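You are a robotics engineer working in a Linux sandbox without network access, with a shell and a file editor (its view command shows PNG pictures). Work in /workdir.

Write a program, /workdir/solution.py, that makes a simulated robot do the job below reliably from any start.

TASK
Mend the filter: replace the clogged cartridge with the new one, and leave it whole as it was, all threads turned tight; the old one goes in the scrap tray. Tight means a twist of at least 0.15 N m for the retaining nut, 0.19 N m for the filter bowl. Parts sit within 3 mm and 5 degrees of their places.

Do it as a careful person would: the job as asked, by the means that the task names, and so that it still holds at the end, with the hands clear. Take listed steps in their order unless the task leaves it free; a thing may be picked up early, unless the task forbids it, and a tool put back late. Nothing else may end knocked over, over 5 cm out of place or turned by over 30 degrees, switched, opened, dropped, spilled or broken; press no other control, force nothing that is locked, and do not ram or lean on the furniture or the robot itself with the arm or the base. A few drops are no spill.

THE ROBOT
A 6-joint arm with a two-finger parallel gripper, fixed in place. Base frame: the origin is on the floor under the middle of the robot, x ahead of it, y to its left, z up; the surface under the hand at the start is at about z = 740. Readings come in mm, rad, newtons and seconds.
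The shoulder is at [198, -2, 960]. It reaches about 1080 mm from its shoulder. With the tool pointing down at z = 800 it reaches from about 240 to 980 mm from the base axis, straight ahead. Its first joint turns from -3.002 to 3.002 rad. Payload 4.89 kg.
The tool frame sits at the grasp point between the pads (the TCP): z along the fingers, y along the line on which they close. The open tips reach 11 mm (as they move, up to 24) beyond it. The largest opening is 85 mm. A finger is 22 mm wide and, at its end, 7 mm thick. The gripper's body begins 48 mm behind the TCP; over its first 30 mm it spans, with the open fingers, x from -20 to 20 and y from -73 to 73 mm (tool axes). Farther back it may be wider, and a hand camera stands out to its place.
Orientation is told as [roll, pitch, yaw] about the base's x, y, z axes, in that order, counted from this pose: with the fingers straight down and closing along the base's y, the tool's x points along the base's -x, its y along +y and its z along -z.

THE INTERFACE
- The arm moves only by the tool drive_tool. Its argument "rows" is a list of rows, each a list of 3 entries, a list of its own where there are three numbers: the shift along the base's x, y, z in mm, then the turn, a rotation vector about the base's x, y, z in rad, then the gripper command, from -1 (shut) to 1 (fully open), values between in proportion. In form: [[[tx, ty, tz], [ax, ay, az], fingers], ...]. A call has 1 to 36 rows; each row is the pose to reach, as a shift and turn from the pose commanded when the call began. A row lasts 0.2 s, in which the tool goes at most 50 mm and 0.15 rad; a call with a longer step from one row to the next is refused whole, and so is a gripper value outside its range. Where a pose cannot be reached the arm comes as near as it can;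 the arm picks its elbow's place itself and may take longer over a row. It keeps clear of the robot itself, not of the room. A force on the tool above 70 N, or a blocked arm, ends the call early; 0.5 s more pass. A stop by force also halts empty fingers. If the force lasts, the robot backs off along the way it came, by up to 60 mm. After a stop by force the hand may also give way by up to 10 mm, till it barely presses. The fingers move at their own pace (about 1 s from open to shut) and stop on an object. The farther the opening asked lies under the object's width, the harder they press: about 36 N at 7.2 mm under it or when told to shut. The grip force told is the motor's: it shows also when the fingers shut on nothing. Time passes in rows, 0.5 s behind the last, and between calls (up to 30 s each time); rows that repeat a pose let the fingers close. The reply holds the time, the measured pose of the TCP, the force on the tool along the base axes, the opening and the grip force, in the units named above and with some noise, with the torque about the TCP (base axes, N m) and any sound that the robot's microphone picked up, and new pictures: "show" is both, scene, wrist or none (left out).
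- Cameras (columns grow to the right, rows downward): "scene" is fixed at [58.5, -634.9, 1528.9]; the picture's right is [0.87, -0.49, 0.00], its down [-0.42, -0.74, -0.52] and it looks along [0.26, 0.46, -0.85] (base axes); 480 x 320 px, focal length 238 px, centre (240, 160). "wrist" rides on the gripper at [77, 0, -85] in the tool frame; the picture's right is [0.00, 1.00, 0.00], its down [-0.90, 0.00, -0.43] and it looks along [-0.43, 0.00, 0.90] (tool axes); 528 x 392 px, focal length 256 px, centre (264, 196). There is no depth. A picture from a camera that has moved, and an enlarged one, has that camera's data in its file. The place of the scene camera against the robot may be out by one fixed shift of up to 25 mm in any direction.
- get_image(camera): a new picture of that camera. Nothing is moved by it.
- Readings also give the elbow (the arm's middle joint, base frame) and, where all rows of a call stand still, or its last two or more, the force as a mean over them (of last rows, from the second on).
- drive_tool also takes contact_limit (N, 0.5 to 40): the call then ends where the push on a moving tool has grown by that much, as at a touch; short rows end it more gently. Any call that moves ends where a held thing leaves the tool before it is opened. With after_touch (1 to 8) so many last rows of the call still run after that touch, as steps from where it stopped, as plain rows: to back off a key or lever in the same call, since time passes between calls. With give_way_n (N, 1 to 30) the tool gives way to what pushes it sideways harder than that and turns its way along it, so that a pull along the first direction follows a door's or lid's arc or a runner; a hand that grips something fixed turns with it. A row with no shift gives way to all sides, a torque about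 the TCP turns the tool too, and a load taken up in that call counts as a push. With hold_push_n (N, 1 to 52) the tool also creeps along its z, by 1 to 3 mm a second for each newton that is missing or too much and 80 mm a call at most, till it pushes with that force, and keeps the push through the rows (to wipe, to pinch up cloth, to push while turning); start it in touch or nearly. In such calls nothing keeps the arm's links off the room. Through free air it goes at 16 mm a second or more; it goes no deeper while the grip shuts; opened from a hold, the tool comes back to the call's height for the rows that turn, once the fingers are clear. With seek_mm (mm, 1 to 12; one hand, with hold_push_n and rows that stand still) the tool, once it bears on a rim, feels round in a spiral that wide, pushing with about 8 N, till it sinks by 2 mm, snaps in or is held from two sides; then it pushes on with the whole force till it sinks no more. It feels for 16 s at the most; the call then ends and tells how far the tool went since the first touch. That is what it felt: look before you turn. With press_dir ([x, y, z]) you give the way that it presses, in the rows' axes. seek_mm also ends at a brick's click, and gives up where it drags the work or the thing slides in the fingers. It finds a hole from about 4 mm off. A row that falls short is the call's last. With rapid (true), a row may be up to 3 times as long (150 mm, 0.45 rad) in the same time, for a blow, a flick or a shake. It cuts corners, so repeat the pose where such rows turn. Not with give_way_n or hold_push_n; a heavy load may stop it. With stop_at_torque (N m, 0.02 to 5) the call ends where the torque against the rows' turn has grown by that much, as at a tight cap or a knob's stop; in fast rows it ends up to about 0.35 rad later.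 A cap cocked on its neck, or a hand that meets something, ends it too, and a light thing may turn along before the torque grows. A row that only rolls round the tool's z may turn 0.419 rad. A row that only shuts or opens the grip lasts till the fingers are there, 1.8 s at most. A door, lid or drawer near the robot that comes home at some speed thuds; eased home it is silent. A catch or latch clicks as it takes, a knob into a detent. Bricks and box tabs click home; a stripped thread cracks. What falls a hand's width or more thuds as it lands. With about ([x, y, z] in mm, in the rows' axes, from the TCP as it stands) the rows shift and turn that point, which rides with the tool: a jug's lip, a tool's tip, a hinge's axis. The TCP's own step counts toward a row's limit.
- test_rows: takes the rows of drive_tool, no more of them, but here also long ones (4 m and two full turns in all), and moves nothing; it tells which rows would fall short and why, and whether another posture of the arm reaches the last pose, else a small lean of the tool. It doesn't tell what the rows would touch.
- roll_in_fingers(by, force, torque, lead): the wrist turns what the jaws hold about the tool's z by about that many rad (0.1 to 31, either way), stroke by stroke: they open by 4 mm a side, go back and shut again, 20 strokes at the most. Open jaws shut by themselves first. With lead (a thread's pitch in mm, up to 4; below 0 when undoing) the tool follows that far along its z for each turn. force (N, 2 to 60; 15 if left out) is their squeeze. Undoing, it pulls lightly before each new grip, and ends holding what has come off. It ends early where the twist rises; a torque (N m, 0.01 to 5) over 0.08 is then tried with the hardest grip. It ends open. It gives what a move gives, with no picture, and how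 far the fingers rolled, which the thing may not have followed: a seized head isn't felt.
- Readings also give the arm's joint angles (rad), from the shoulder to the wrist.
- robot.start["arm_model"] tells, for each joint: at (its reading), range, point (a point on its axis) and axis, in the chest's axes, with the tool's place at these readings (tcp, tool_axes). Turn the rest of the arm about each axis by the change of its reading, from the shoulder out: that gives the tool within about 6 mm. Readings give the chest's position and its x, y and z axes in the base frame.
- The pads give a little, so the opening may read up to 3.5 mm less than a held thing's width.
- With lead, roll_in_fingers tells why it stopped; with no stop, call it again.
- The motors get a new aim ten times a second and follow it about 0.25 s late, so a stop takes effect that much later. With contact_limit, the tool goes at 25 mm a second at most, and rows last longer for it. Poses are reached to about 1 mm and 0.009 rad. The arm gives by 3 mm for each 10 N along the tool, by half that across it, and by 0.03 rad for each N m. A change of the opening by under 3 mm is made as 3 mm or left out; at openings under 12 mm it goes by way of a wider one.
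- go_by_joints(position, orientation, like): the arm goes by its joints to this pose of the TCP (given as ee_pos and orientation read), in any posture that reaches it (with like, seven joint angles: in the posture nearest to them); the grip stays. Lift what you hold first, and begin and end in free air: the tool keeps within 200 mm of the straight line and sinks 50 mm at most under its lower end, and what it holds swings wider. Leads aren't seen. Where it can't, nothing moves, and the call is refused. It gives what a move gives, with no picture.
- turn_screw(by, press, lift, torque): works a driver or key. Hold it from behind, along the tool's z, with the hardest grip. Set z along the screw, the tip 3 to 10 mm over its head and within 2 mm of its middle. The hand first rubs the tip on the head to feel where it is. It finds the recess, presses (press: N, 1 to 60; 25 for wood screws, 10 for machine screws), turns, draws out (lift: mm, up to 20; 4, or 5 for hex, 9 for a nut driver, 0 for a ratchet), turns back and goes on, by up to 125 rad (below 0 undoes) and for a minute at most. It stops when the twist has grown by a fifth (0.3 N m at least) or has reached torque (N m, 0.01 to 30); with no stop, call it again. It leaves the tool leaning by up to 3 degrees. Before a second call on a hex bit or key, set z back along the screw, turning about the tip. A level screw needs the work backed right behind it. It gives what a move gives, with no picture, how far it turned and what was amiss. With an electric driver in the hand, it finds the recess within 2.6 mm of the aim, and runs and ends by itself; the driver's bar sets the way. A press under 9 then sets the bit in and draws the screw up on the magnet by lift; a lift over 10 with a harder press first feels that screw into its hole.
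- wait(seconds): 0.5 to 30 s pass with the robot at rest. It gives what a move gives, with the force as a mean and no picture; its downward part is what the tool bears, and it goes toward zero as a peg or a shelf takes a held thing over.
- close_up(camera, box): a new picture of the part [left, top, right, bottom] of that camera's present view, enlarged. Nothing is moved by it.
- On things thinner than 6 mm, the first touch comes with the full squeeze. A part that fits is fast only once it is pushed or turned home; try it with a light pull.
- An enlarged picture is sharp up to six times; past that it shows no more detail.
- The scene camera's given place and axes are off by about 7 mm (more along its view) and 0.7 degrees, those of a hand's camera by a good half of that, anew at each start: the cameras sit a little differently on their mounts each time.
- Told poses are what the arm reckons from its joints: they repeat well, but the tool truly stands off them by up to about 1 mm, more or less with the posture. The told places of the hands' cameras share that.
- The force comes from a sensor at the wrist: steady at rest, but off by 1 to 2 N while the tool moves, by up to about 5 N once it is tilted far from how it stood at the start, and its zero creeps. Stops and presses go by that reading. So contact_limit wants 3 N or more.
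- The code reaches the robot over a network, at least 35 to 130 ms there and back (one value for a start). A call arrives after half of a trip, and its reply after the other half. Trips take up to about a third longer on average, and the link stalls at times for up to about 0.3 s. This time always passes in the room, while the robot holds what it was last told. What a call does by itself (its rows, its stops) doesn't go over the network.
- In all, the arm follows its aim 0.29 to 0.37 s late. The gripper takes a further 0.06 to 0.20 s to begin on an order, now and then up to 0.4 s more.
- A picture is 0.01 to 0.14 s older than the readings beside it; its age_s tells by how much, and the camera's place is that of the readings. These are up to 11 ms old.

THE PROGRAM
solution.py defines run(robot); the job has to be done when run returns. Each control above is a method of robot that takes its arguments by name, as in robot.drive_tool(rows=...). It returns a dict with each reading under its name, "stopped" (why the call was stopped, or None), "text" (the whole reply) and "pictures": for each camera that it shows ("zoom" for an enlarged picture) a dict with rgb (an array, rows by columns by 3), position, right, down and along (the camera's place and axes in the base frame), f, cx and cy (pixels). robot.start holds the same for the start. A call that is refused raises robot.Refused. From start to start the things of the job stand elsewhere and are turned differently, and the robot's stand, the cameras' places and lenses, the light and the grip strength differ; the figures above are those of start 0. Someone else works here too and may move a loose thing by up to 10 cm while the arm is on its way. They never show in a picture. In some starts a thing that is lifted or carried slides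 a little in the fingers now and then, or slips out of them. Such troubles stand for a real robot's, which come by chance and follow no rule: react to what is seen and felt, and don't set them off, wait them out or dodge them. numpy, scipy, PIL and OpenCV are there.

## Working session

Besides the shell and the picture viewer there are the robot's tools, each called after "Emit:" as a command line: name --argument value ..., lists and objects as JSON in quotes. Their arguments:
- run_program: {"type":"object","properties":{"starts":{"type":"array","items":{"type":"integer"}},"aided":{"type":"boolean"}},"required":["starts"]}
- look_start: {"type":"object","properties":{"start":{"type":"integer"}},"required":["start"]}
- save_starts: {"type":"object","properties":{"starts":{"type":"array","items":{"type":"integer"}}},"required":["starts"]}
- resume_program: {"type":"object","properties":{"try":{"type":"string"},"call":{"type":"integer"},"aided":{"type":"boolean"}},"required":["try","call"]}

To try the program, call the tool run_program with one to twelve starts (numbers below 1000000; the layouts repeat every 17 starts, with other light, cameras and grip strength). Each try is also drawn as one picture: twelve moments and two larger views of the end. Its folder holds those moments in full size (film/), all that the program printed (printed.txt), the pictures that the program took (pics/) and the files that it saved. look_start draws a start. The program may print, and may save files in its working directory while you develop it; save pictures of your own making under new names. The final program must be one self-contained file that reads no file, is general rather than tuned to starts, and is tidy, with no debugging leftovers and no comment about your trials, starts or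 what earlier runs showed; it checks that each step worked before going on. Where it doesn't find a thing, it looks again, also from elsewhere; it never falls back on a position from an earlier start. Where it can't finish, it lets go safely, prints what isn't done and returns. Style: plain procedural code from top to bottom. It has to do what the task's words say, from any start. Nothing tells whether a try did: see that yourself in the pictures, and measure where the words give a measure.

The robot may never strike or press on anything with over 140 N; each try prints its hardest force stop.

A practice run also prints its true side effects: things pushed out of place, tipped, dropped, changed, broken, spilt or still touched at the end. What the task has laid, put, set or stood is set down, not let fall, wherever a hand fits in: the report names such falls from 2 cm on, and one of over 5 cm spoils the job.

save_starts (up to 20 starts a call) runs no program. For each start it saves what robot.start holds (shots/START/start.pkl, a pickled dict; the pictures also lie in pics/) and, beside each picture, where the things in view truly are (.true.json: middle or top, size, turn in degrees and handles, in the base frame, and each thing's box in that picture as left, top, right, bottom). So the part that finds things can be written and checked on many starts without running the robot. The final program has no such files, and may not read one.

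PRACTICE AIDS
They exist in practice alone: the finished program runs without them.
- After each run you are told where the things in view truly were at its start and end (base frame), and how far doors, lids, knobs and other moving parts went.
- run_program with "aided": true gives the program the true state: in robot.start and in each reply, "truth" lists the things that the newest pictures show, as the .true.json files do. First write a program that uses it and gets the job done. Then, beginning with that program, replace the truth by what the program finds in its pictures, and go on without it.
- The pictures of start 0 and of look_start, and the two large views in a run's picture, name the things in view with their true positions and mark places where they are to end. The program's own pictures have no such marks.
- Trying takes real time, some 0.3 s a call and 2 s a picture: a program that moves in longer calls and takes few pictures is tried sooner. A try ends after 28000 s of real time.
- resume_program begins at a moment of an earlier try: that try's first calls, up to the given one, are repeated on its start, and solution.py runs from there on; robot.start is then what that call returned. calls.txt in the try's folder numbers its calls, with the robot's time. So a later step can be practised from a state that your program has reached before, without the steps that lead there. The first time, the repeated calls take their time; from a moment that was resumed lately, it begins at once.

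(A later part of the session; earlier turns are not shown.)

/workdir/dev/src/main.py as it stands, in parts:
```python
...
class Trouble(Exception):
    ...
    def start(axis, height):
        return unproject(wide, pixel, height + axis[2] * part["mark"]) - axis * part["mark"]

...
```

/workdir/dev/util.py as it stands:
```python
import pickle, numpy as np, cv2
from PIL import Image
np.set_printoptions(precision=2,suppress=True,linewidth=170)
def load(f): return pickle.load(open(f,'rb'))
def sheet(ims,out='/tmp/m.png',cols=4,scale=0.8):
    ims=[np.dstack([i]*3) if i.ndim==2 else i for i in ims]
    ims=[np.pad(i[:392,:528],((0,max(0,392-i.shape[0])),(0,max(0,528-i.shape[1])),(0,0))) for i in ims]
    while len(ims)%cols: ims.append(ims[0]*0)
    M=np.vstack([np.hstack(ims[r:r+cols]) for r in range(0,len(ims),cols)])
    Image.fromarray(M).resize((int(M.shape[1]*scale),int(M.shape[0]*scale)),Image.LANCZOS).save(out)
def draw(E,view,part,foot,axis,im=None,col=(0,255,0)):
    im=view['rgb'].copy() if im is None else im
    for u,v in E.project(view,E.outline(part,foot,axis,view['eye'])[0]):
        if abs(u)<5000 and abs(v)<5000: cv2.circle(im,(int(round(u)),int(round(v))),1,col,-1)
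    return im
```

```bash
cd /workdir; grep -h -B1 "heard" runs/016*/log.txt | sed 's/  */ /g' | cut -c1-200; echo; awk '($1>=1 && $1<=12)' runs/017_start2/log.txt | sed 's/  */ /g' | cut -c1-190; tail -22 runs/016_start1/log.txt | sed 's/  */ /g' | cut -c1-190; cd dev; python3 - <<'E'
from util import *
d=load('../runs/017_start1/p0297.pkl'); print(d['r']['text'])
st=load('../shots/1/start.pkl'); print(st['arm_model'])
sheet([load(f'../runs/017_start1/p{n:04d}.pkl')['pic']['rgb'] for n in (280,316,274,292)],cols=4,scale=0.9)
E
```

```text
 44 drive n3 t74.8 p[470.0, -700.5, 865.2] o[0.0, 0.003, -0.979] F[0.6, 0.0, 0.3] Tz-0.01 w50.5 g26.7 
 45 drive n24 t80.4 p[469.9, -700.5, 978.5] o[0.0, 0.003, -0.979] F[0.0, 0.0, -0.4] Tz-0.01 w50.5 g26.5 ['heard: pop']
--
 40 drive n3 t67.6 p[599.8, 469.5, 865.8] o[0.002, -0.003, 0.667] F[-1.4, 1.6, 1.1] Tz0.0 w50.8 g42.4 
 41 drive n24 t73.2 p[600.0, 469.0, 979.6] o[0.002, -0.003, 0.667] F[0.3, -1.0, -0.9] Tz-0.01 w50.8 g42.0 ['heard: pop']

 1 drive n10 t3.0 p[471.0, -439.5, 1113.7] o[0.0, 0.0, -0.967] F[-1.6, 0.9, 0.6] Tz0.0 w85.2 g0.1 
 1 TRUTH cartridge [389.0, -553.0, 757.0] yaw 143.0 tilt 0
 1 TRUTH filter bowl [470.0, -700.0, 840.0] yaw 180.0 tilt 0
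 1 TRUTH bowl guard [470.0, -700.0, 836.0] yaw 180.0 tilt 0
 2 drive n3 t4.3 p[470.9, -439.6, 1100.1] o[0.0, 0.0, -0.967] F[-1.5, 0.3, 1.5] Tz0.0 w85.2 g0.0 
 3 get_image 
 4 drive n10 t7.3 p[239.7, -597.4, 1099.9] o[0.0, 0.0, -0.967] F[-0.9, -0.1, 0.0] Tz-0.01 w85.2 g0.1 
 4 TRUTH scrap tray [223.0, -675.0, 752.0] yaw -147.0 tilt 0
 5 get_image 
 6 drive n8 t9.4 p[364.2, -778.1, 1099.0] o[-0.002, -0.007, -0.967] F[-1.1, 0.8, 0.4] Tz0.0 w85.2 g0.1 
 6 TRUTH leaflet [399.0, -995.0, 873.0] yaw 178.0 tilt 0
 7 get_image 
 8 drive n10 t12.3 p[595.0, -619.6, 1099.2] o[-0.001, -0.005, -0.967] F[-0.7, -0.4, 0.2] Tz-0.02 w85.2 g0.1 
 9 get_image 
 10 drive n6 t14.4 p[457.3, -688.4, 1098.9] o[0.0, -0.005, -0.982] F[-0.5, -0.1, 0.6] Tz-0.03 w85.2 g0.1 
 11 drive n6 t16.3 p[457.2, -688.2, 991.1] o[0.0, -0.005, -0.982] F[-1.1, 0.8, 1.7] Tz0.0 w85.2 g0.1 
 12 get_image 
 644 drive n3 t1358.8 p[470.2, -700.3, 968.5] o[0.005, 0.0, -0.974] F[0.8, -0.1, -0.1] Tz-0.02 w50.5 g26.6 
 > offset_from_grip guard
 645 close_up [112, 143, 411, 365]
 < fit guard (0.94,[ 470.77 -699.18 893.5 ],[-0. -0. 1.])
 < shows_colour True
 < offset_from_grip [0.26 0.91 0. ]
 646 drive n24 t1364.7 p[469.9, -700.2, 876.4] o[0.005, 0.0, -0.974] F[0.8, -0.2, -0.3] Tz-0.04 w50.5 g26.5 {'contact_limit': 6} 
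 647 drive n3 t1366.1 p[470.1, -700.5, 872.5] o[0.005, 0.0, -0.974] F[0.7, -0.4, 0.2] Tz-0.03 w50.5 g26.4 {'contact_limit': 6} 
 648 drive n10 t1368.2 p[469.8, -700.1, 866.4] o[0.005, 0.0, -0.974] F[0.6, -0.4, 1.4] Tz-0.01 w50.5 g27.0 {'contact_limit': 6} stopped in row 8: the force on the tool changed by as much as 
 < feel_down 126.70
 649 drive n3 t1369.8 p[469.8, -700.2, 866.4] o[0.005, 0.0, -0.974] F[0.7, -0.5, 0.5] Tz-0.01 w62.9 g0.0 
 > height_on_filter guard
 650 drive n4 t1371.3 p[470.2, -700.3, 931.4] o[0.005, 0.0, -0.974] F[1.2, -0.1, 0.0] Tz-0.03 w85.3 g0.1 
 651 drive n3 t1372.6 p[470.2, -700.3, 931.3] o[0.005, 0.0, -0.974] F[0.9, -0.5, 0.0] Tz-0.03 w85.3 g0.0 
 652 close_up [148, 106, 375, 274]
 < fit guard (0.90,[ 470.1 -699.91 791.22],[0. 0. 1.])
 < fit guard (0.90,[ 470.1 -699.91 791.22],[0. 0. 1.])
 < shows_colour True
 < height_on_filter 1.52
 > withdraw 
 653 drive n6 t1374.9 p[470.4, -700.5, 1049.2] o[0.005, 0.0, -0.974] F[0.3, 0.0, 0.0] Tz-0.01 w85.3 g0.1 
 654 drive n3 t1376.3 p[470.4, -700.5, 1049.1] o[0.005, 0.0, -0.974] F[0.2, -0.1, -0.2] Tz-0.02 w85.3 g0.1 
time: 698.3
ee_pos: [462.8, -437.2, 1056.3]
orientation: [0.004, -0.007, -0.759]
force: [0.7, -0.2, 0.4]
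mean force: [0.53, 0.52, 0.17]
ft_torque: [0.01, 0.11, -0.02]
grip_width: 84.7
grasp_force: 0.0
joint angles: [-1.056, 0.22, 0.0, 1.548, 1.773, 1.564, -0.297]
elbow: [112.1, -77.1, 1374.9]
joints allow a turn about the tool's z of: [3.316, -2.618]
chest position: [-0.0, -0.2, 960.1]
chest axes: [[1.0, 0.0, 0.0], [0.0, 1.0, 0.0], [0.0, 0.0, 1.0]]
{'at': [-1.48632, -0.11362, 0.0, 1.85686, 1.74201, 1.57045, -1.4858], 'range': [[-2.96706, 2.96706], [-1.65806, 1.95477], [0.0, 0.0], [0.03491, 2.86234], [-1.15192, 4.76475], [-2.96706, 2.96706], [-3.05433, 3.05433]], 'point': [[60.0, 0.0, 0.0], [197.5, 11.6, 0.0], [197.5, 11.6, 0.0], [62.9, 48.6, 422.3], [95.5, -336.2, 355.0], [222.0, -325.5, 355.0], [230.5, -425.0, 254.9]], 'axis': [[0.0, 0.0, 1.0], [0.9964, 0.0843, 0.0], [0.0, 0.0, 0.0], [0.9964, 0.0843, 0.0], [-0.9964, -0.0843, 0.0], [-0.0843, 0.9964, 0.0011], [0.0002, 0.0012, -1.0]], 'slides': [False, False, False, False, False, False, False], 'tcp': [230.5, -424.9, 112.8], 'tool_axes': [[-1.0, 0.0005, -0.0002], [0.0005, 1.0, 0.0012], [0.0002, 0.0012, -1.0]]}
```

View /tmp/m.png

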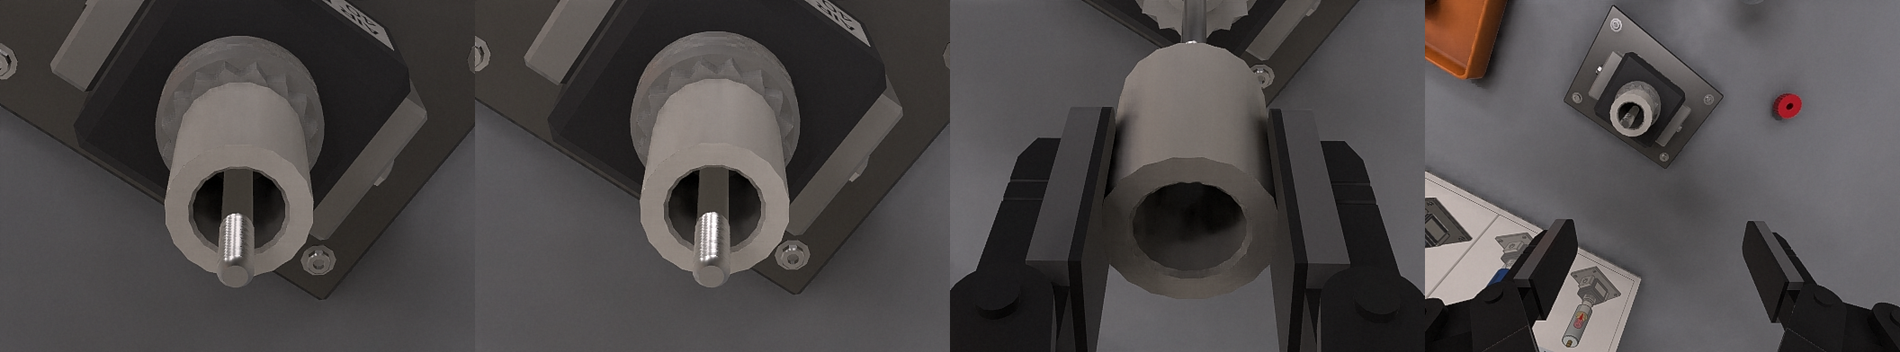

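```bash
cd /workdir; grep -E "seek_mm|< offset_from_grip|first touch|seek|felt" runs/017_start1/log.txt | sed 's/  */ /g' | cut -c1-130 | tail -42; grep -A14 "seek_mm" runs/017_start1/log.txt | head -30 | cut -c1-200
```

```text
 382 drive n3 t872.7 p[469.4, -700.1, 869.2] o[0.007, 0.019, -0.969] F[-0.2, 1.2, 1.7] Tz0.0 w24.4 g27.0 {'hold_push_n': 8, 'seek_
the tool went since the first touch: [-0.1, -1
 386 drive n3 t883.8 p[469.4, -699.6, 869.0] o[0.001, 0.014, -0.968] F[0.5, -0.4, 1.2] Tz-0.03 w24.4 g26.9 {'hold_push_n': 8, 'see
the tool went since the first touch: [1.4, 1.9,
 390 drive n3 t897.6 p[469.7, -699.9, 868.8] o[-0.002, 0.021, -0.967] F[0.9, 0.0, 1.4] Tz-0.03 w24.4 g26.8 {'hold_push_n': 8, 'see
the tool went since the first touch: [-3.1, 3.7
 < offset_from_grip [ 1.6 -0.97 -0. ]
 < offset_from_grip [ 1.18 -0.9 0. ]
 < offset_from_grip [-0.86 1.71 -0. ]
 < offset_from_grip [ 1.27 -0.77 0. ]
 428 drive n3 t970.7 p[468.5, -699.3, 869.5] o[0.0, -0.002, -0.974] F[0.6, 0.2, 1.7] Tz-0.02 w24.1 g26.3 {'hold_push_n': 8, 'seek_
the tool went since the first touch: [0.8, 2.3, -
 432 drive n3 t987.7 p[469.5, -698.5, 869.3] o[-0.005, -0.005, -0.974] F[0.5, 0.4, 1.1] Tz-0.02 w24.1 g26.8 {'hold_push_n': 8, 'se
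the tool went since the first touch: [-2.9, 
 < offset_from_grip [ 1.05 -0.74 0. ]
 < offset_from_grip [ 1.28 -0.85 -0. ]
 < offset_from_grip [-1.1 1.92 0. ]
 < offset_from_grip [ 0.72 -0.25 0. ]
 470 drive n3 t1061.3 p[469.4, -698.8, 869.8] o[-0.002, -0.002, -0.979] F[0.5, 0.1, 1.4] Tz-0.03 w24.1 g26.8 {'hold_push_n': 8, 's
the tool went since the first touch: [1.1, 3
 474 drive n3 t1075.0 p[469.8, -699.3, 869.8] o[-0.002, -0.005, -0.979] F[0.0, 0.2, 0.8] Tz-0.04 w24.1 g26.3 {'hold_push_n': 8, 's
the tool went since the first touch: [-2.3, 
 < offset_from_grip [ 0.97 -0.2 0. ]
 < offset_from_grip [ 0.6 -0.02 0. ]
 < offset_from_grip [-0.54 1.37 0. ]
 < offset_from_grip [0.5 0.17 0. ]
 509 drive n3 t1141.8 p[470.1, -700.6, 869.9] o[0.004, 0.005, -0.975] F[-0.2, 0.5, 1.1] Tz-0.02 w24.1 g26.6 {'hold_push_n': 8, 'se
the tool went since the first touch: [0.7, 
 513 drive n3 t1153.4 p[469.5, -700.1, 869.6] o[-0.005, -0.007, -0.975] F[0.5, -0.2, 1.5] Tz-0.01 w24.1 g26.7 {'hold_push_n': 8, '
the tool went since the first touch: [1.6,
 517 drive n3 t1166.2 p[469.6, -700.2, 869.6] o[-0.007, -0.005, -0.976] F[0.6, 0.2, 1.7] Tz-0.03 w24.1 g26.7 {'hold_push_n': 8, 's
the tool went since the first touch: [-2.7, 2.
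 < offset_from_grip [0.52 0.24 0. ]
 < offset_from_grip [ 0.27 0.39 -0. ]
 < offset_from_grip [-1.39 1.65 -0. ]
 < offset_from_grip [ 0.6 -0.36 0. ]
 555 drive n3 t1239.3 p[469.4, -699.5, 869.6] o[0.002, -0.005, -0.974] F[0.7, -0.6, 1.2] Tz-0.03 w24.1 g26.8 {'hold_push_n': 8, 's
the tool went since the first touch: [1.1, 2.
 559 drive n3 t1252.4 p[470.1, -699.8, 869.5] o[-0.007, -0.007, -0.974] F[0.5, -0.3, 1.4] Tz-0.03 w24.1 g26.7 {'hold_push_n': 8, '
the tool went since the first touch: [-2.1, 
 < offset_from_grip [ 0.56 0.18 -0. ]
 < offset_from_grip [ 0.2 0.25 -0. ]
 264   drive n3 t639.0 p[470.3, -699.5, 844.9] o[-0.005, -0.012, -0.976] F[-0.7, 0.6, 1.3] Tz-0.03 w26.1 g26.9 {'hold_push_n': 8, 'seek_mm': 5} stopped in row 3: it sank and bears again, or is held fr
time: 639.0
ee_pos: [470.3, -699.5, 844.9]
orientation: [-0.005, -0.012, -0.976]
force: [-0.7, 0.6, 1.3]
mean force: [1.85, 1.75, 8.13]
ft_torque: [-0.07, 0.09, -0.03]
grip_width: 26.1
grasp_force: 26.9
joint angles: [-1.206, 0.894, 0.0, 1.045, 1.951, 1.574, -0.23]
elbow: [185.0, -306.9, 1226.0]
joints allow a turn about the tool's z of: [3.142, -2.793]
the tool went since the first touch: [2.1, 2
 265   drive n15 t642.7 p[470.8, -699.5, 904.6] o[-0.005, -0.012, -0.976] F[0.9, 0.1, -0.3] Tz-0.01 w26.1 g27.1   
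 266   drive n3 t644.0 p[472.7, -703.1, 904.8] o[-0.005, -0.012, -0.976] F[0.8, -0.1, 0.3] Tz-0.01 w26.1 g27.3   
--
 268   drive n3 t655.4 p[470.3, -700.5, 845.0] o[-0.004, 0.003, -0.976] F[0.6, 0.3, 1.8] Tz-0.04 w26.1 g27.2 {'hold_push_n': 8, 'seek_mm': 5} stopped in row 3: it sank and bears again, or is held from
time: 655.4
ee_pos: [470.3, -700.5, 845.0]
orientation: [-0.004, 0.003, -0.976]
force: [0.6, 0.3, 1.8]
mean force: [-0.9, 2.71, 7.36]
ft_torque: [-0.09, 0.07, -0.04]
grip_width: 26.1
grasp_force: 27.2
joint angles: [-1.206, 0.902, 0.0, 1.023, 1.923, 1.574, -0.23]
elbow: [185.9, -309.0, 1223.0]
joints allow a turn about the tool's z of: [3.142, -2.793]
the tool went since the first touch: [-1.9, 2.
 269   drive n15 t659.1 p[470.5, -700.3, 904.9] o[-0.004, 0.003, -0.976] F[0.0, 0.4, -0.7] Tz-0.04 w26.1 g26.8   
```

```bash
cd /workdir; cat dev/build.sh; sed -n 1,480p dev/src/main.py
```

```text
#!/bin/bash
cd /workdir/dev/src
if [ "$1" = clean ]; then cp main.py /workdir/solution.py; else cat main.py devtail.py $1 > /workdir/solution.py; fi
python3 -c "import ast;ast.parse(open('/workdir/solution.py').read())" && wc -l /workdir/solution.py
"""Mends the air filter: strips it down, swaps the cartridge and builds it up again.

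Lengths are in mm and angles in rad. A tool pose is [x, y, z, yaw, tilt]. Every part is round, so
its pose is its foot and its axis. Heights on the filter are counted from the table top.
"""
import cv2
import numpy as np
from scipy.ndimage import distance_transform_edt, map_coordinates
from scipy.optimize import least_squares, minimize
from scipy.spatial.transform import Rotation

UP = np.array([0.0, 0.0, 1.0])
FINGERS_DOWN = np.diag([-1.0, 1.0, -1.0])
ROUGH_TABLE = 740.0
SURVEY_HEIGHT = 360.0
TIP_REACH = 23.2
CELL, MAP_REACH = 5.0, 480.0

# drums: (radius, from, to) along the axis; rims: (radius, height) of holes and other sharp circles;
# mark: height of the coloured spot; seat: height of the foot on the filter; grip: TCP above the foot;
# thread: how far the part screws down; tight: the twist to check for, and the twist to end with.
CARTRIDGE = dict(height=34, radius=13.3, width=26.5, mark=17, seat=67, grip=38, thread=0,
                 drums=[(13.3, 0, 34)], rims=[(8.4, 0), (8.4, 34)])
PARTS = {
    "guard": dict(height=92, radius=25.5, width=51, mark=46, seat=50, grip=75, thread=0,
                  drums=[(25.5, 0, 92)], rims=[(23.5, 0), (7.5, 92)]),
    "bowl": dict(height=100, radius=22, width=44, mark=94, seat=50, grip=73, thread=5, pitch=2, tight=(0.33, 0.45),
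                 drums=[(22, 0, 84), (5.4, 88, 96.5)], rims=[(3, 100)]),
    "nut": dict(height=17, radius=11.3, width=22.7, mark=10, seat=112, grip=26.5, thread=6, pitch=1, tight=(0.22, 0.33),
                drums=[(6.5, 0, 4), (11.3, 4, 17)], rims=[(3.1, 0), (3.1, 17)]),
    "baffle": dict(height=11.3, radius=16.5, width=25, mark=6, seat=101, grip=28.5, thread=0,
                   drums=[(16.5, 0, 2.7), (12.5, 2.7, 11.3)], rims=[(3.3, 0), (3.3, 11.3)]),
    "old cartridge": CARTRIDGE,
    "new cartridge": CARTRIDGE,
}
STUD_TOP, BOWL_TOP = 123, 150

# Hue (degrees) and its tolerance, range of saturation, range of brightness relative to the table.
COLOURS = {
    "guard": (215, 22, 0.5, 1, 0.15, 9),
    "bowl": (43, 15, 0.35, 1, 0.4, 9),
    "nut": (357, 14, 0.45, 1, 0.3, 9),
    "baffle": (42, 12, 0.55, 1, 0.4, 9),
    "old cartridge": (26, 16, 0.33, 0.75, 0.2, 0.95),
    "new cartridge": (45, 40, 0.05, 0.3, 0.95, 9),
    "tray": (21, 10, 0.6, 1, 0.75, 9),
}

arm = {}
world = {}


class Trouble(Exception):
    """A step did not work."""


# ---------------------------------------------------------------- geometry

def unit(vectors):
    return vectors / np.linalg.norm(vectors, axis=-1, keepdims=True)


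def heading(angle):
    return np.array([np.cos(angle), np.sin(angle), 0.0])


def bearing(point):
    return np.arctan2(point[1], point[0])


def wrapped(angle, near=0.0):
    return near + (angle - near + np.pi) % (2 * np.pi) - np.pi


def apart(points, other):
    """Distance seen from above."""
    return np.linalg.norm(np.asarray(points)[..., :2] - np.asarray(other)[..., :2], axis=-1)


def above(point, height):
    """The point that lies this high over the table, straight over or under the given one."""
    return np.array([point[0], point[1], world["table"] + height])


def tool_axes(yaw, tilt):
    return Rotation.from_euler("yz", [tilt, yaw]).as_matrix() @ FINGERS_DOWN


def middle_of(name):
    foot, axis = world["loose"][name]
    return foot + axis * PARTS[name]["height"] / 2


# ---------------------------------------------------------------- moving the arm

def measured():
    """The tool's pose and axes as they were last read."""
    roll, tilt, yaw = arm["reading"]["orientation"]
    pose = np.array([*arm["reading"]["ee_pos"], wrapped(yaw, arm["pose"][3]), tilt])
    return pose, Rotation.from_euler("xyz", [roll, tilt, yaw]).as_matrix() @ FINGERS_DOWN


def send(steps, **limits):
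    """Runs one call of (shift, turn) rows and returns why it stopped, if it did."""
    fingers = float(np.clip(arm["opening"] / 42.5 - 1, -1, 1))
    rows = [[list(map(float, shift)), list(map(float, turn)), fingers] for shift, turn in steps]
    arm["reading"] = arm["robot"].drive_tool(rows=rows, **limits)
    return arm["reading"]["stopped"]


def move(place=None, yaw=None, tilt=None, step=35.0, turn=0.13, **limits):
    """Drives the tool along a straight line. Returns whether one of the limits ended the move."""
    start = arm["pose"]
    goal = np.array([*(start[:3] if place is None else place),
                     start[3] if yaw is None else yaw, start[4] if tilt is None else tilt])
    count = int(max(np.linalg.norm((goal - start)[:3]) / step, np.abs(goal - start)[3:].sum() / turn)) + 1
    poses = [*np.linspace(start, goal, count + 1)[1:], goal, goal]
    while poses:
        batch, poses = poses[:24], poses[24:]
        stopped = send([(pose[:3] - arm["pose"][:3], Rotation.from_matrix(tool_axes(*pose[3:]) @ arm["axes"].T).as_rotvec())
                        for pose in batch], **limits)
        arm["pose"], arm["axes"] = batch[-1], tool_axes(*batch[-1][3:])
        if stopped and "row's line" in stopped:
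            way = unit((goal - start)[:3] + 1e-9)
            arm["pose"] = np.array([*(start[:3] + way * (way @ (measured()[0] - start)[:3])), *goal[3:]])
        elif stopped:
            arm["pose"] = batch[len(batch) // 2]
            arm["pose"], arm["axes"] = measured()
        name = arm["holds"]
        if name and (arm["reading"]["grip_width"] < arm["width"] - 9 or "left the tool" in (stopped or "")):
            arm["holds"] = None
            world["lost at"] = measured()[0][:3]
            raise Trouble(f"the {name} slipped out of the fingers")
        if stopped and not limits:
            raise Trouble(f"the arm was stopped ({stopped})")
        if stopped:
            return True
    return False


def settle():
    """Takes up the last tenths of a millimetre between the tool and its aim."""
    aim = arm["pose"]
    for _ in range(4):
        pose, axes = measured()
        if apart(pose, aim) < 0.25 and abs(pose[2] - aim[2]) < 0.5 and np.abs(axes - tool_axes(*aim[3:])).max() < 0.006:
            return
        arm["pose"], arm["axes"] = pose, axes
        move(aim[:3], *aim[3:])


def set_fingers(opening):
    arm["opening"] = opening
    send([(np.zeros(3), np.zeros(3))] * 3)


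def close_on(name, width, hang):
    """Grips a part whose lowest point is `hang` under the TCP."""
    set_fingers(0)
    if abs(arm["reading"]["grip_width"] - width) > 3.5:
        set_fingers(width + 20)
        raise Trouble(f"the fingers did not close on the {name}")
    arm.update(holds=name, width=arm["reading"]["grip_width"], hang=hang)


def let_go(gap=16):
    arm["holds"] = None
    set_fingers(arm["width"] + gap)


def feel_down(height, force=4, step=2):
    """Lowers the TCP toward this height over the table. Returns the height of a touch, or None."""
    if move(above(arm["pose"], height), step=step, contact_limit=force):
        return arm["pose"][2] - world["table"]
    return None


def safe_height():
    """The TCP height at which the fingers, and what they hold, pass over the filter and the parts."""
    top = BOWL_TOP if "bowl" in world["fitted"] else STUD_TOP + 6
    return top + 14 + max(arm["hang"] if arm["holds"] else 0, 26)


def rise(height=None):
    height = safe_height() if height is None else height
    if arm["pose"][2] < world["table"] + height - 1:
        move(above(arm["pose"], height), step=15 if arm["holds"] else 35)


def travel(point, yaw=None, height=None):
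    """Goes up, across and down to stand over a point with the fingers down."""
    height = safe_height() if height is None else height
    rise(max(height, safe_height()))
    level = arm["pose"][2] - world["table"]
    move(above(point, level), bearing(point) if yaw is None else yaw, 0.0, step=25 if arm["holds"] else 40)
    if level > height + 1:
        move(above(point, height))


# ---------------------------------------------------------------- pictures

def view_of(picture, correction):
    """A picture with its camera put right by a shift and a turn in the camera's own axes."""
    axes = np.array([picture["right"], picture["down"], picture["along"]], float).T
    return dict(rgb=picture["rgb"], picture=picture, eye=picture["position"] + axes @ correction[:3],
                axes=axes @ Rotation.from_rotvec(correction[3:]).as_matrix(),
                f=picture["f"], centre=np.array([picture["cx"], picture["cy"]]) - 0.5)


def project(view, points):
    local = (points - view["eye"]) @ view["axes"]
    return view["centre"] + view["f"] * local[..., :2] / np.maximum(local[..., 2:], 1)


def unproject(view, pixels, height):
    flat = (np.asarray(pixels, float) - view["centre"]) / view["f"]
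    rays = np.insert(flat, 2, 1.0, axis=-1) @ view["axes"].T
    return view["eye"] + rays * (world["table"] + height - view["eye"][2]) / np.minimum(rays[..., 2:], -1e-3)


def sample(image, pixels):
    at = [pixels[..., 1].ravel(), pixels[..., 0].ravel()]
    return map_coordinates(image.astype(np.float32, copy=False), at, order=1).reshape(pixels.shape[:-1])


def look():
    return view_of(arm["robot"].get_image(camera="wrist")["pictures"]["wrist"], world["correction"])


def look_closely(point, radius):
    """An enlarged picture of what lies within a radius of a point."""
    pose, axes = measured()
    lens = arm["lens"]
    view = dict(lens, eye=pose[:3] + axes @ lens["eye"], axes=axes @ lens["axes"])
    view["eye"] = view["eye"] + view["axes"] @ world["correction"][:3]
    size = np.array(lens["rgb"].shape[1::-1])
    half = size / size[1] * np.clip(view["f"] * radius / ((point - view["eye"]) @ view["axes"][:, 2]), 34, size[1] / 2)
    centre = np.clip(project(view, point), half, size - half)
    box = [int(round(edge)) for edge in (*(centre - half), *(centre + half))]
    return view_of(arm["robot"].close_up(camera="wrist", box=box)["pictures"]["zoom"], world["correction"])


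def colour_mask(view, name):
    if "hsv" not in view:
        smooth = cv2.GaussianBlur(view["rgb"].astype(np.float32), (0, 0), 0.7)
        view["hsv"] = cv2.split(cv2.cvtColor(smooth / np.float32(world["grey"]), cv2.COLOR_RGB2HSV))
    hue, saturation, value = view["hsv"]
    middle, spread, pale, vivid, dark, bright = COLOURS[name]
    return ((np.abs((hue - middle + 180) % 360 - 180) < spread) & (saturation > pale) & (saturation <= vivid)
            & (value > dark) & (value < bright))


def blobs(view, name):
    """The convex outlines of the patches of a thing's colour, each with its middle and area in pixels."""
    mask = cv2.morphologyEx(colour_mask(view, name).astype(np.uint8), cv2.MORPH_CLOSE, np.ones((3, 3), np.uint8))
    hulls = [cv2.convexHull(c).astype(np.float32) for c in cv2.findContours(mask, cv2.RETR_EXTERNAL, cv2.CHAIN_APPROX_SIMPLE)[0]]
    return [(hull, *middle_and_area(hull)) for hull in hulls if cv2.contourArea(hull) > 4]


def middle_and_area(hull):
    moments = cv2.moments(hull)
    return np.array([moments["m10"], moments["m01"]]) / max(moments["m00"], 1e-6), moments["m00"]


def outline(part, foot, axis, eye):
    """Points and tangents along those edges of a part that can be seen from the eye."""
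    high = (eye - foot) @ axis
    across = eye - foot - high * axis + [1e-6, 2e-6, 3e-6]
    off = np.linalg.norm(across)
    frame = np.array([across / off, np.cross(axis, across / off), axis])
    points, tangents = [], []
    for radius, z in part["rims"] + [(radius, z) for radius, *ends in part["drums"] for z in ends]:
        for angle in np.linspace(0, 2 * np.pi, int(16 + 2.5 * radius), endpoint=False):
            points.append(radius * heading(angle) + z * UP)
            tangents.append(heading(angle + np.pi / 2))
    for radius, low, top in part["drums"]:
        for z in np.arange(low + 1.5, top - 1, 3) if off > radius else ():
            for side in (-1, 1):
                points.append(radius * heading(side * np.arccos(radius / off)) + z * UP)
                tangents.append(UP)
    points, tangents = np.array(points), np.array(tangents)
    sight = points[:, None] + unit([off, 0, high] - points)[:, None] * np.geomspace(0.7, 90, 24)[:, None]
    seen = np.ones(len(points), bool)
    for radius, low, top in part["drums"]:
        seen &= ~((apart(sight, [0, 0]) < radius - 0.1) & (sight[..., 2] > low + 0.1) & (sight[..., 2] < top - 0.1)).any(1)
    return foot + points[seen] @ frame, tangents[seen] @ frame


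def edge_strength(view, blur, pixels, normals):
    if blur not in view:
        image = cv2.GaussianBlur(np.log(view["rgb"].astype(np.float32) + 25), (0, 0), blur) * blur / 8
        dx, dy = cv2.Sobel(image, cv2.CV_32F, 1, 0), cv2.Sobel(image, cv2.CV_32F, 0, 1)
        view[blur] = [(dx * dx).sum(2), (dx * dy).sum(2), (dy * dy).sum(2)]
    xx, xy, yy = (sample(image, pixels) for image in view[blur])
    nx, ny = normals.T
    return np.sqrt(np.maximum(xx * nx * nx + 2 * xy * nx * ny + yy * ny * ny, 0))


def fit(view, name, foot, axis, shifts, turns=(), blurs=(8, 4, 2, 1)):
    """Moves a part's outline along the given shifts and turns till it lies on the picture's edges.

    Returns the share of the outline that then has an edge under it, the foot and the axis.
    """
    part = PARTS[name]
    shifts = np.reshape(shifts, (-1, 3))
    turns = np.reshape(turns, (-1, 3)) / (part["height"] / 2 + 10)
    count = len(shifts) + len(turns)

    def moved(amounts, points):
        turn = Rotation.from_rotvec(amounts[len(shifts):] @ turns).as_matrix()
        return middle + (points - middle) @ turn.T + amounts[:len(shifts)] @ shifts

    def cost(amounts):
        return -np.sqrt(edge_strength(view, blur, project(view, moved(amounts, points)), normals) + 0.003).mean()

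    for blur in blurs:
        middle = foot + axis * part["height"] / 2
        points, tangents = outline(part, foot, axis, view["eye"])
        pixels = project(view, points)
        inside = (pixels > 3).all(1) & (pixels < np.array(view["rgb"].shape[1::-1]) - 4).all(1)
        if inside.mean() < 0.5:
            return 0.0, foot, axis
        normals = unit(project(view, points + 0.1 * tangents) - pixels)[inside, ::-1] * [1, -1]
        points = points[inside]
        step = blur * np.linalg.norm(middle - view["eye"]) / view["f"]
        simplex = np.vstack([np.zeros(count), step * np.eye(count)])
        best = minimize(cost, simplex[0], method="Nelder-Mead",
                        options=dict(initial_simplex=simplex, xatol=step / 30, fatol=1e-4)).x
        foot, tip = moved(best, np.array([foot, foot + axis]))
        axis = unit(tip - foot)
    across = project(view, moved(best, points)) + np.arange(-8, 9)[:, None, None] * normals
    profile = edge_strength(view, 1, across, normals)
    peak = profile[6:11].max(0)
    return np.mean((peak >= 0.8 * profile.max(0)) & (peak > 2 * np.median(profile, 0))), foot, axis


# ---------------------------------------------------------------- finding the filter

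def guard_sightings(view):
    """Places where a blue patch has the shape of the guard on the filter, the best match first."""
    guard = PARTS["guard"]
    level = guard["seat"] + guard["mark"]
    sightings = []
    for hull, pixel, area in blobs(view, "guard"):
        seen = unproject(view, pixel, level)
        foot = above(seen, guard["seat"])
        if not 300 < apart(foot, [0, 0]) < 1050:
            continue
        for _ in range(3):
            model = cv2.convexHull(project(view, outline(guard, foot, UP, view["eye"])[0]).astype(np.float32))
            model_pixel, model_area = middle_and_area(model)
            foot = foot + seen - unproject(view, model_pixel, level)
        shared = cv2.intersectConvexConvex(hull, model)[0]
        sightings.append((shared / (area + model_area - shared), foot))
    return [foot for match, foot in sorted(sightings, key=lambda s: -s[0]) if match > 0.4]


def survey_points(centre):
    ahead, left = heading(bearing(centre)), heading(bearing(centre) + np.pi / 2)
    return [centre + a * ahead + b * left for a, b in ((-220, 140), (-220, -140), (10, -140), (10, 140))]


def survey(guess):
    """Takes pictures from high up round a guess. Returns them if they all agree that the guard is there."""
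    pictures, feet = [], []
    for point in survey_points(guess):
        travel(point, bearing(guess), SURVEY_HEIGHT)
        view = look()
        pictures.append(view["picture"])
        feet += [foot for foot in guard_sightings(view) if apart(foot, guess) < 130][:1]
    if len(feet) < 2 or np.sum(apart(feet, np.median(feet, 0)) < 20) < 2:
        return None
    world["filter"] = np.median(feet, 0)
    return pictures


def find_filter():
    """Starts from what the first pictures show, and sweeps the hand camera round if that fails."""
    views = [view_of(picture, np.zeros(6)) for picture in arm["robot"].start["pictures"].values()]
    first = bearing(arm["pose"])
    for swing in (0, 0.5, 1.0, 1.5, -0.5, -1.0, -1.5, None):
        for guess in [foot for view in views for foot in guard_sightings(view)[:2]]:
            pictures = survey(guess)
            if pictures:
                return pictures
        if swing is not None:
            aim = np.clip(first - np.sign(first) * swing, -2.6, 2.6)
            for angle in np.linspace(bearing(arm["pose"]), aim, 2 + int(abs(aim - bearing(arm["pose"])) / 0.6))[1:]:
                travel(680 * heading(angle), height=SURVEY_HEIGHT)
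            views = [look()]
    raise Trouble("the filter was not found")


def solve_camera(pictures):
    """Finds the camera correction and the filter's axis for which all pictures of the guard agree."""
    guard = PARTS["guard"]
    tops = []
    for picture in pictures:
        view = view_of(picture, world["correction"])
        starts = guard_sightings(view)[:1] + [above(world["filter"], guard["seat"])]
        share, foot, _ = max((fit(view, "guard", foot, UP, np.eye(3), blurs=(16, 8, 4, 2, 1)) for foot in starts),
                             key=lambda result: result[0])
        if share > 0.6:
            tops.append((picture, (foot + guard["height"] * UP - view["eye"]) @ view["axes"]))

    def misfit(unknowns):
        errors = [0.03 * unknowns[2:5], 15 * unknowns[5:]]
        for picture, seen in tops:
            view = view_of(picture, unknowns[2:])
            top = (above(unknowns, guard["seat"] + guard["height"]) - view["eye"]) @ view["axes"]
            errors += [top[:2] * seen[2] / top[2] - seen[:2], [0.2 * (top[2] - seen[2])]]
        return np.concatenate(errors)

    result = least_squares(misfit, [*world["filter"][:2], *world["correction"]])
    if len(tops) < 5 or np.abs(result.fun[6:]).max() > 1.5:
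        raise Trouble("the pictures of the guard do not agree")
    world["filter"], world["correction"] = above(result.x, 0), result.x[2:]


def measure_filter():
    """Uses the guard as a gauge for the hand camera, and touches its top to learn the table's height."""
    guard = PARTS["guard"]
    top = guard["seat"] + guard["height"]
    yaw = bearing(world["filter"])
    travel(world["filter"], yaw, top + 110)
    view = look()
    for foot in [foot for foot in guard_sightings(view) if apart(foot, world["filter"]) < 50][:1]:
        share, foot, _ = fit(view, "guard", foot, UP, np.eye(3), blurs=(4, 2, 1))
        if share > 0.6:
            world["table"], world["filter"] = foot[2] - guard["seat"], foot
    pictures = []
    for back, left, height, swing in ((0, 0, 105, 0), (0, 0, 50, 0), (0, 0, 50, 1.4), (35, 50, 55, 0), (0, 0, 50, -1.4), (35, -50, 55, 0)):
        point = world["filter"] - back * heading(yaw) + left * heading(yaw + np.pi / 2)
        move(above(point, top + height), yaw + swing)
        pictures.append(look_closely(above(world["filter"], top - 25), 62)["picture"])
    solve_camera(pictures)
    move(above(world["filter"], top + 55), yaw)
    set_fingers(30)
    settle()
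    touch = feel_down(top + TIP_REACH - 25)
    if touch is None:
        raise Trouble("the guard is not where it was seen")
    world["table"] += touch - TIP_REACH - top
    rise()
    solve_camera(pictures)


# ---------------------------------------------------------------- the table and the room for the hand

def bare_table(view):
    """Which pixels show nothing but the table top."""
    logs = np.log((cv2.GaussianBlur(view["rgb"].astype(np.float32), (0, 0), 1.2) + 5) / np.float32(world["grey"] + 5))
    light = logs.mean(2)
    slope = np.hypot(cv2.Sobel(light, cv2.CV_32F, 1, 0), cv2.Sobel(light, cv2.CV_32F, 0, 1)) / 8
    plain = ((np.abs(logs[..., 0] - logs[..., 2]) < 0.08) & (np.abs(logs[..., 1] - light) < 0.035)
             & (np.abs(light + 0.1) < 0.5) & (slope < 0.025))
    return cv2.morphologyEx(plain.astype(np.uint8), cv2.MORPH_OPEN, np.ones((7, 7), np.uint8))


def see_tray(view):
    """Notes the tray's corners if the view shows the whole of it."""
    for hull, _, _ in sorted(blobs(view, "tray"), key=lambda blob: -blob[2])[:2]:
        box = cv2.minAreaRect(unproject(view, hull[:, 0], 22)[:, :2].astype(np.float32))
        if np.abs(np.sort(box[1]) - [100, 130]).max() < 14 and apart(box[0], world["filter"]) < MAP_REACH + 100:
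            world["tray"] = cv2.boxPoints(box)
            return True
    return False


def map_table(pictures):
    """Learns the table's colour, and where the tray, the new cartridge and all other things are."""
    views = [view_of(picture, world["correction"]) for picture in pictures]
    line = np.arange(-MAP_REACH, MAP_REACH + 1, CELL)
    cells = np.dstack([*np.meshgrid(line, line), np.zeros((len(line),) * 2)]) + above(world["filter"], 0)
    near = cells[(apart(cells, world["filter"]) < 250) & (apart(cells, [0, 0]) < apart(world["filter"], [0, 0]))]
    colours = np.vstack([np.transpose([sample(view["rgb"][..., c], project(view, near)) for c in range(3)]) for view in views])
    world["grey"] = np.median(colours[colours.min(1) > 0], 0)
    clutter = ~np.any([sample(bare_table(view), project(view, cells)) > 0.9 for view in views], 0)
    clutter &= apart(cells, world["filter"]) > 105
    if any(see_tray(view) for view in views):
```

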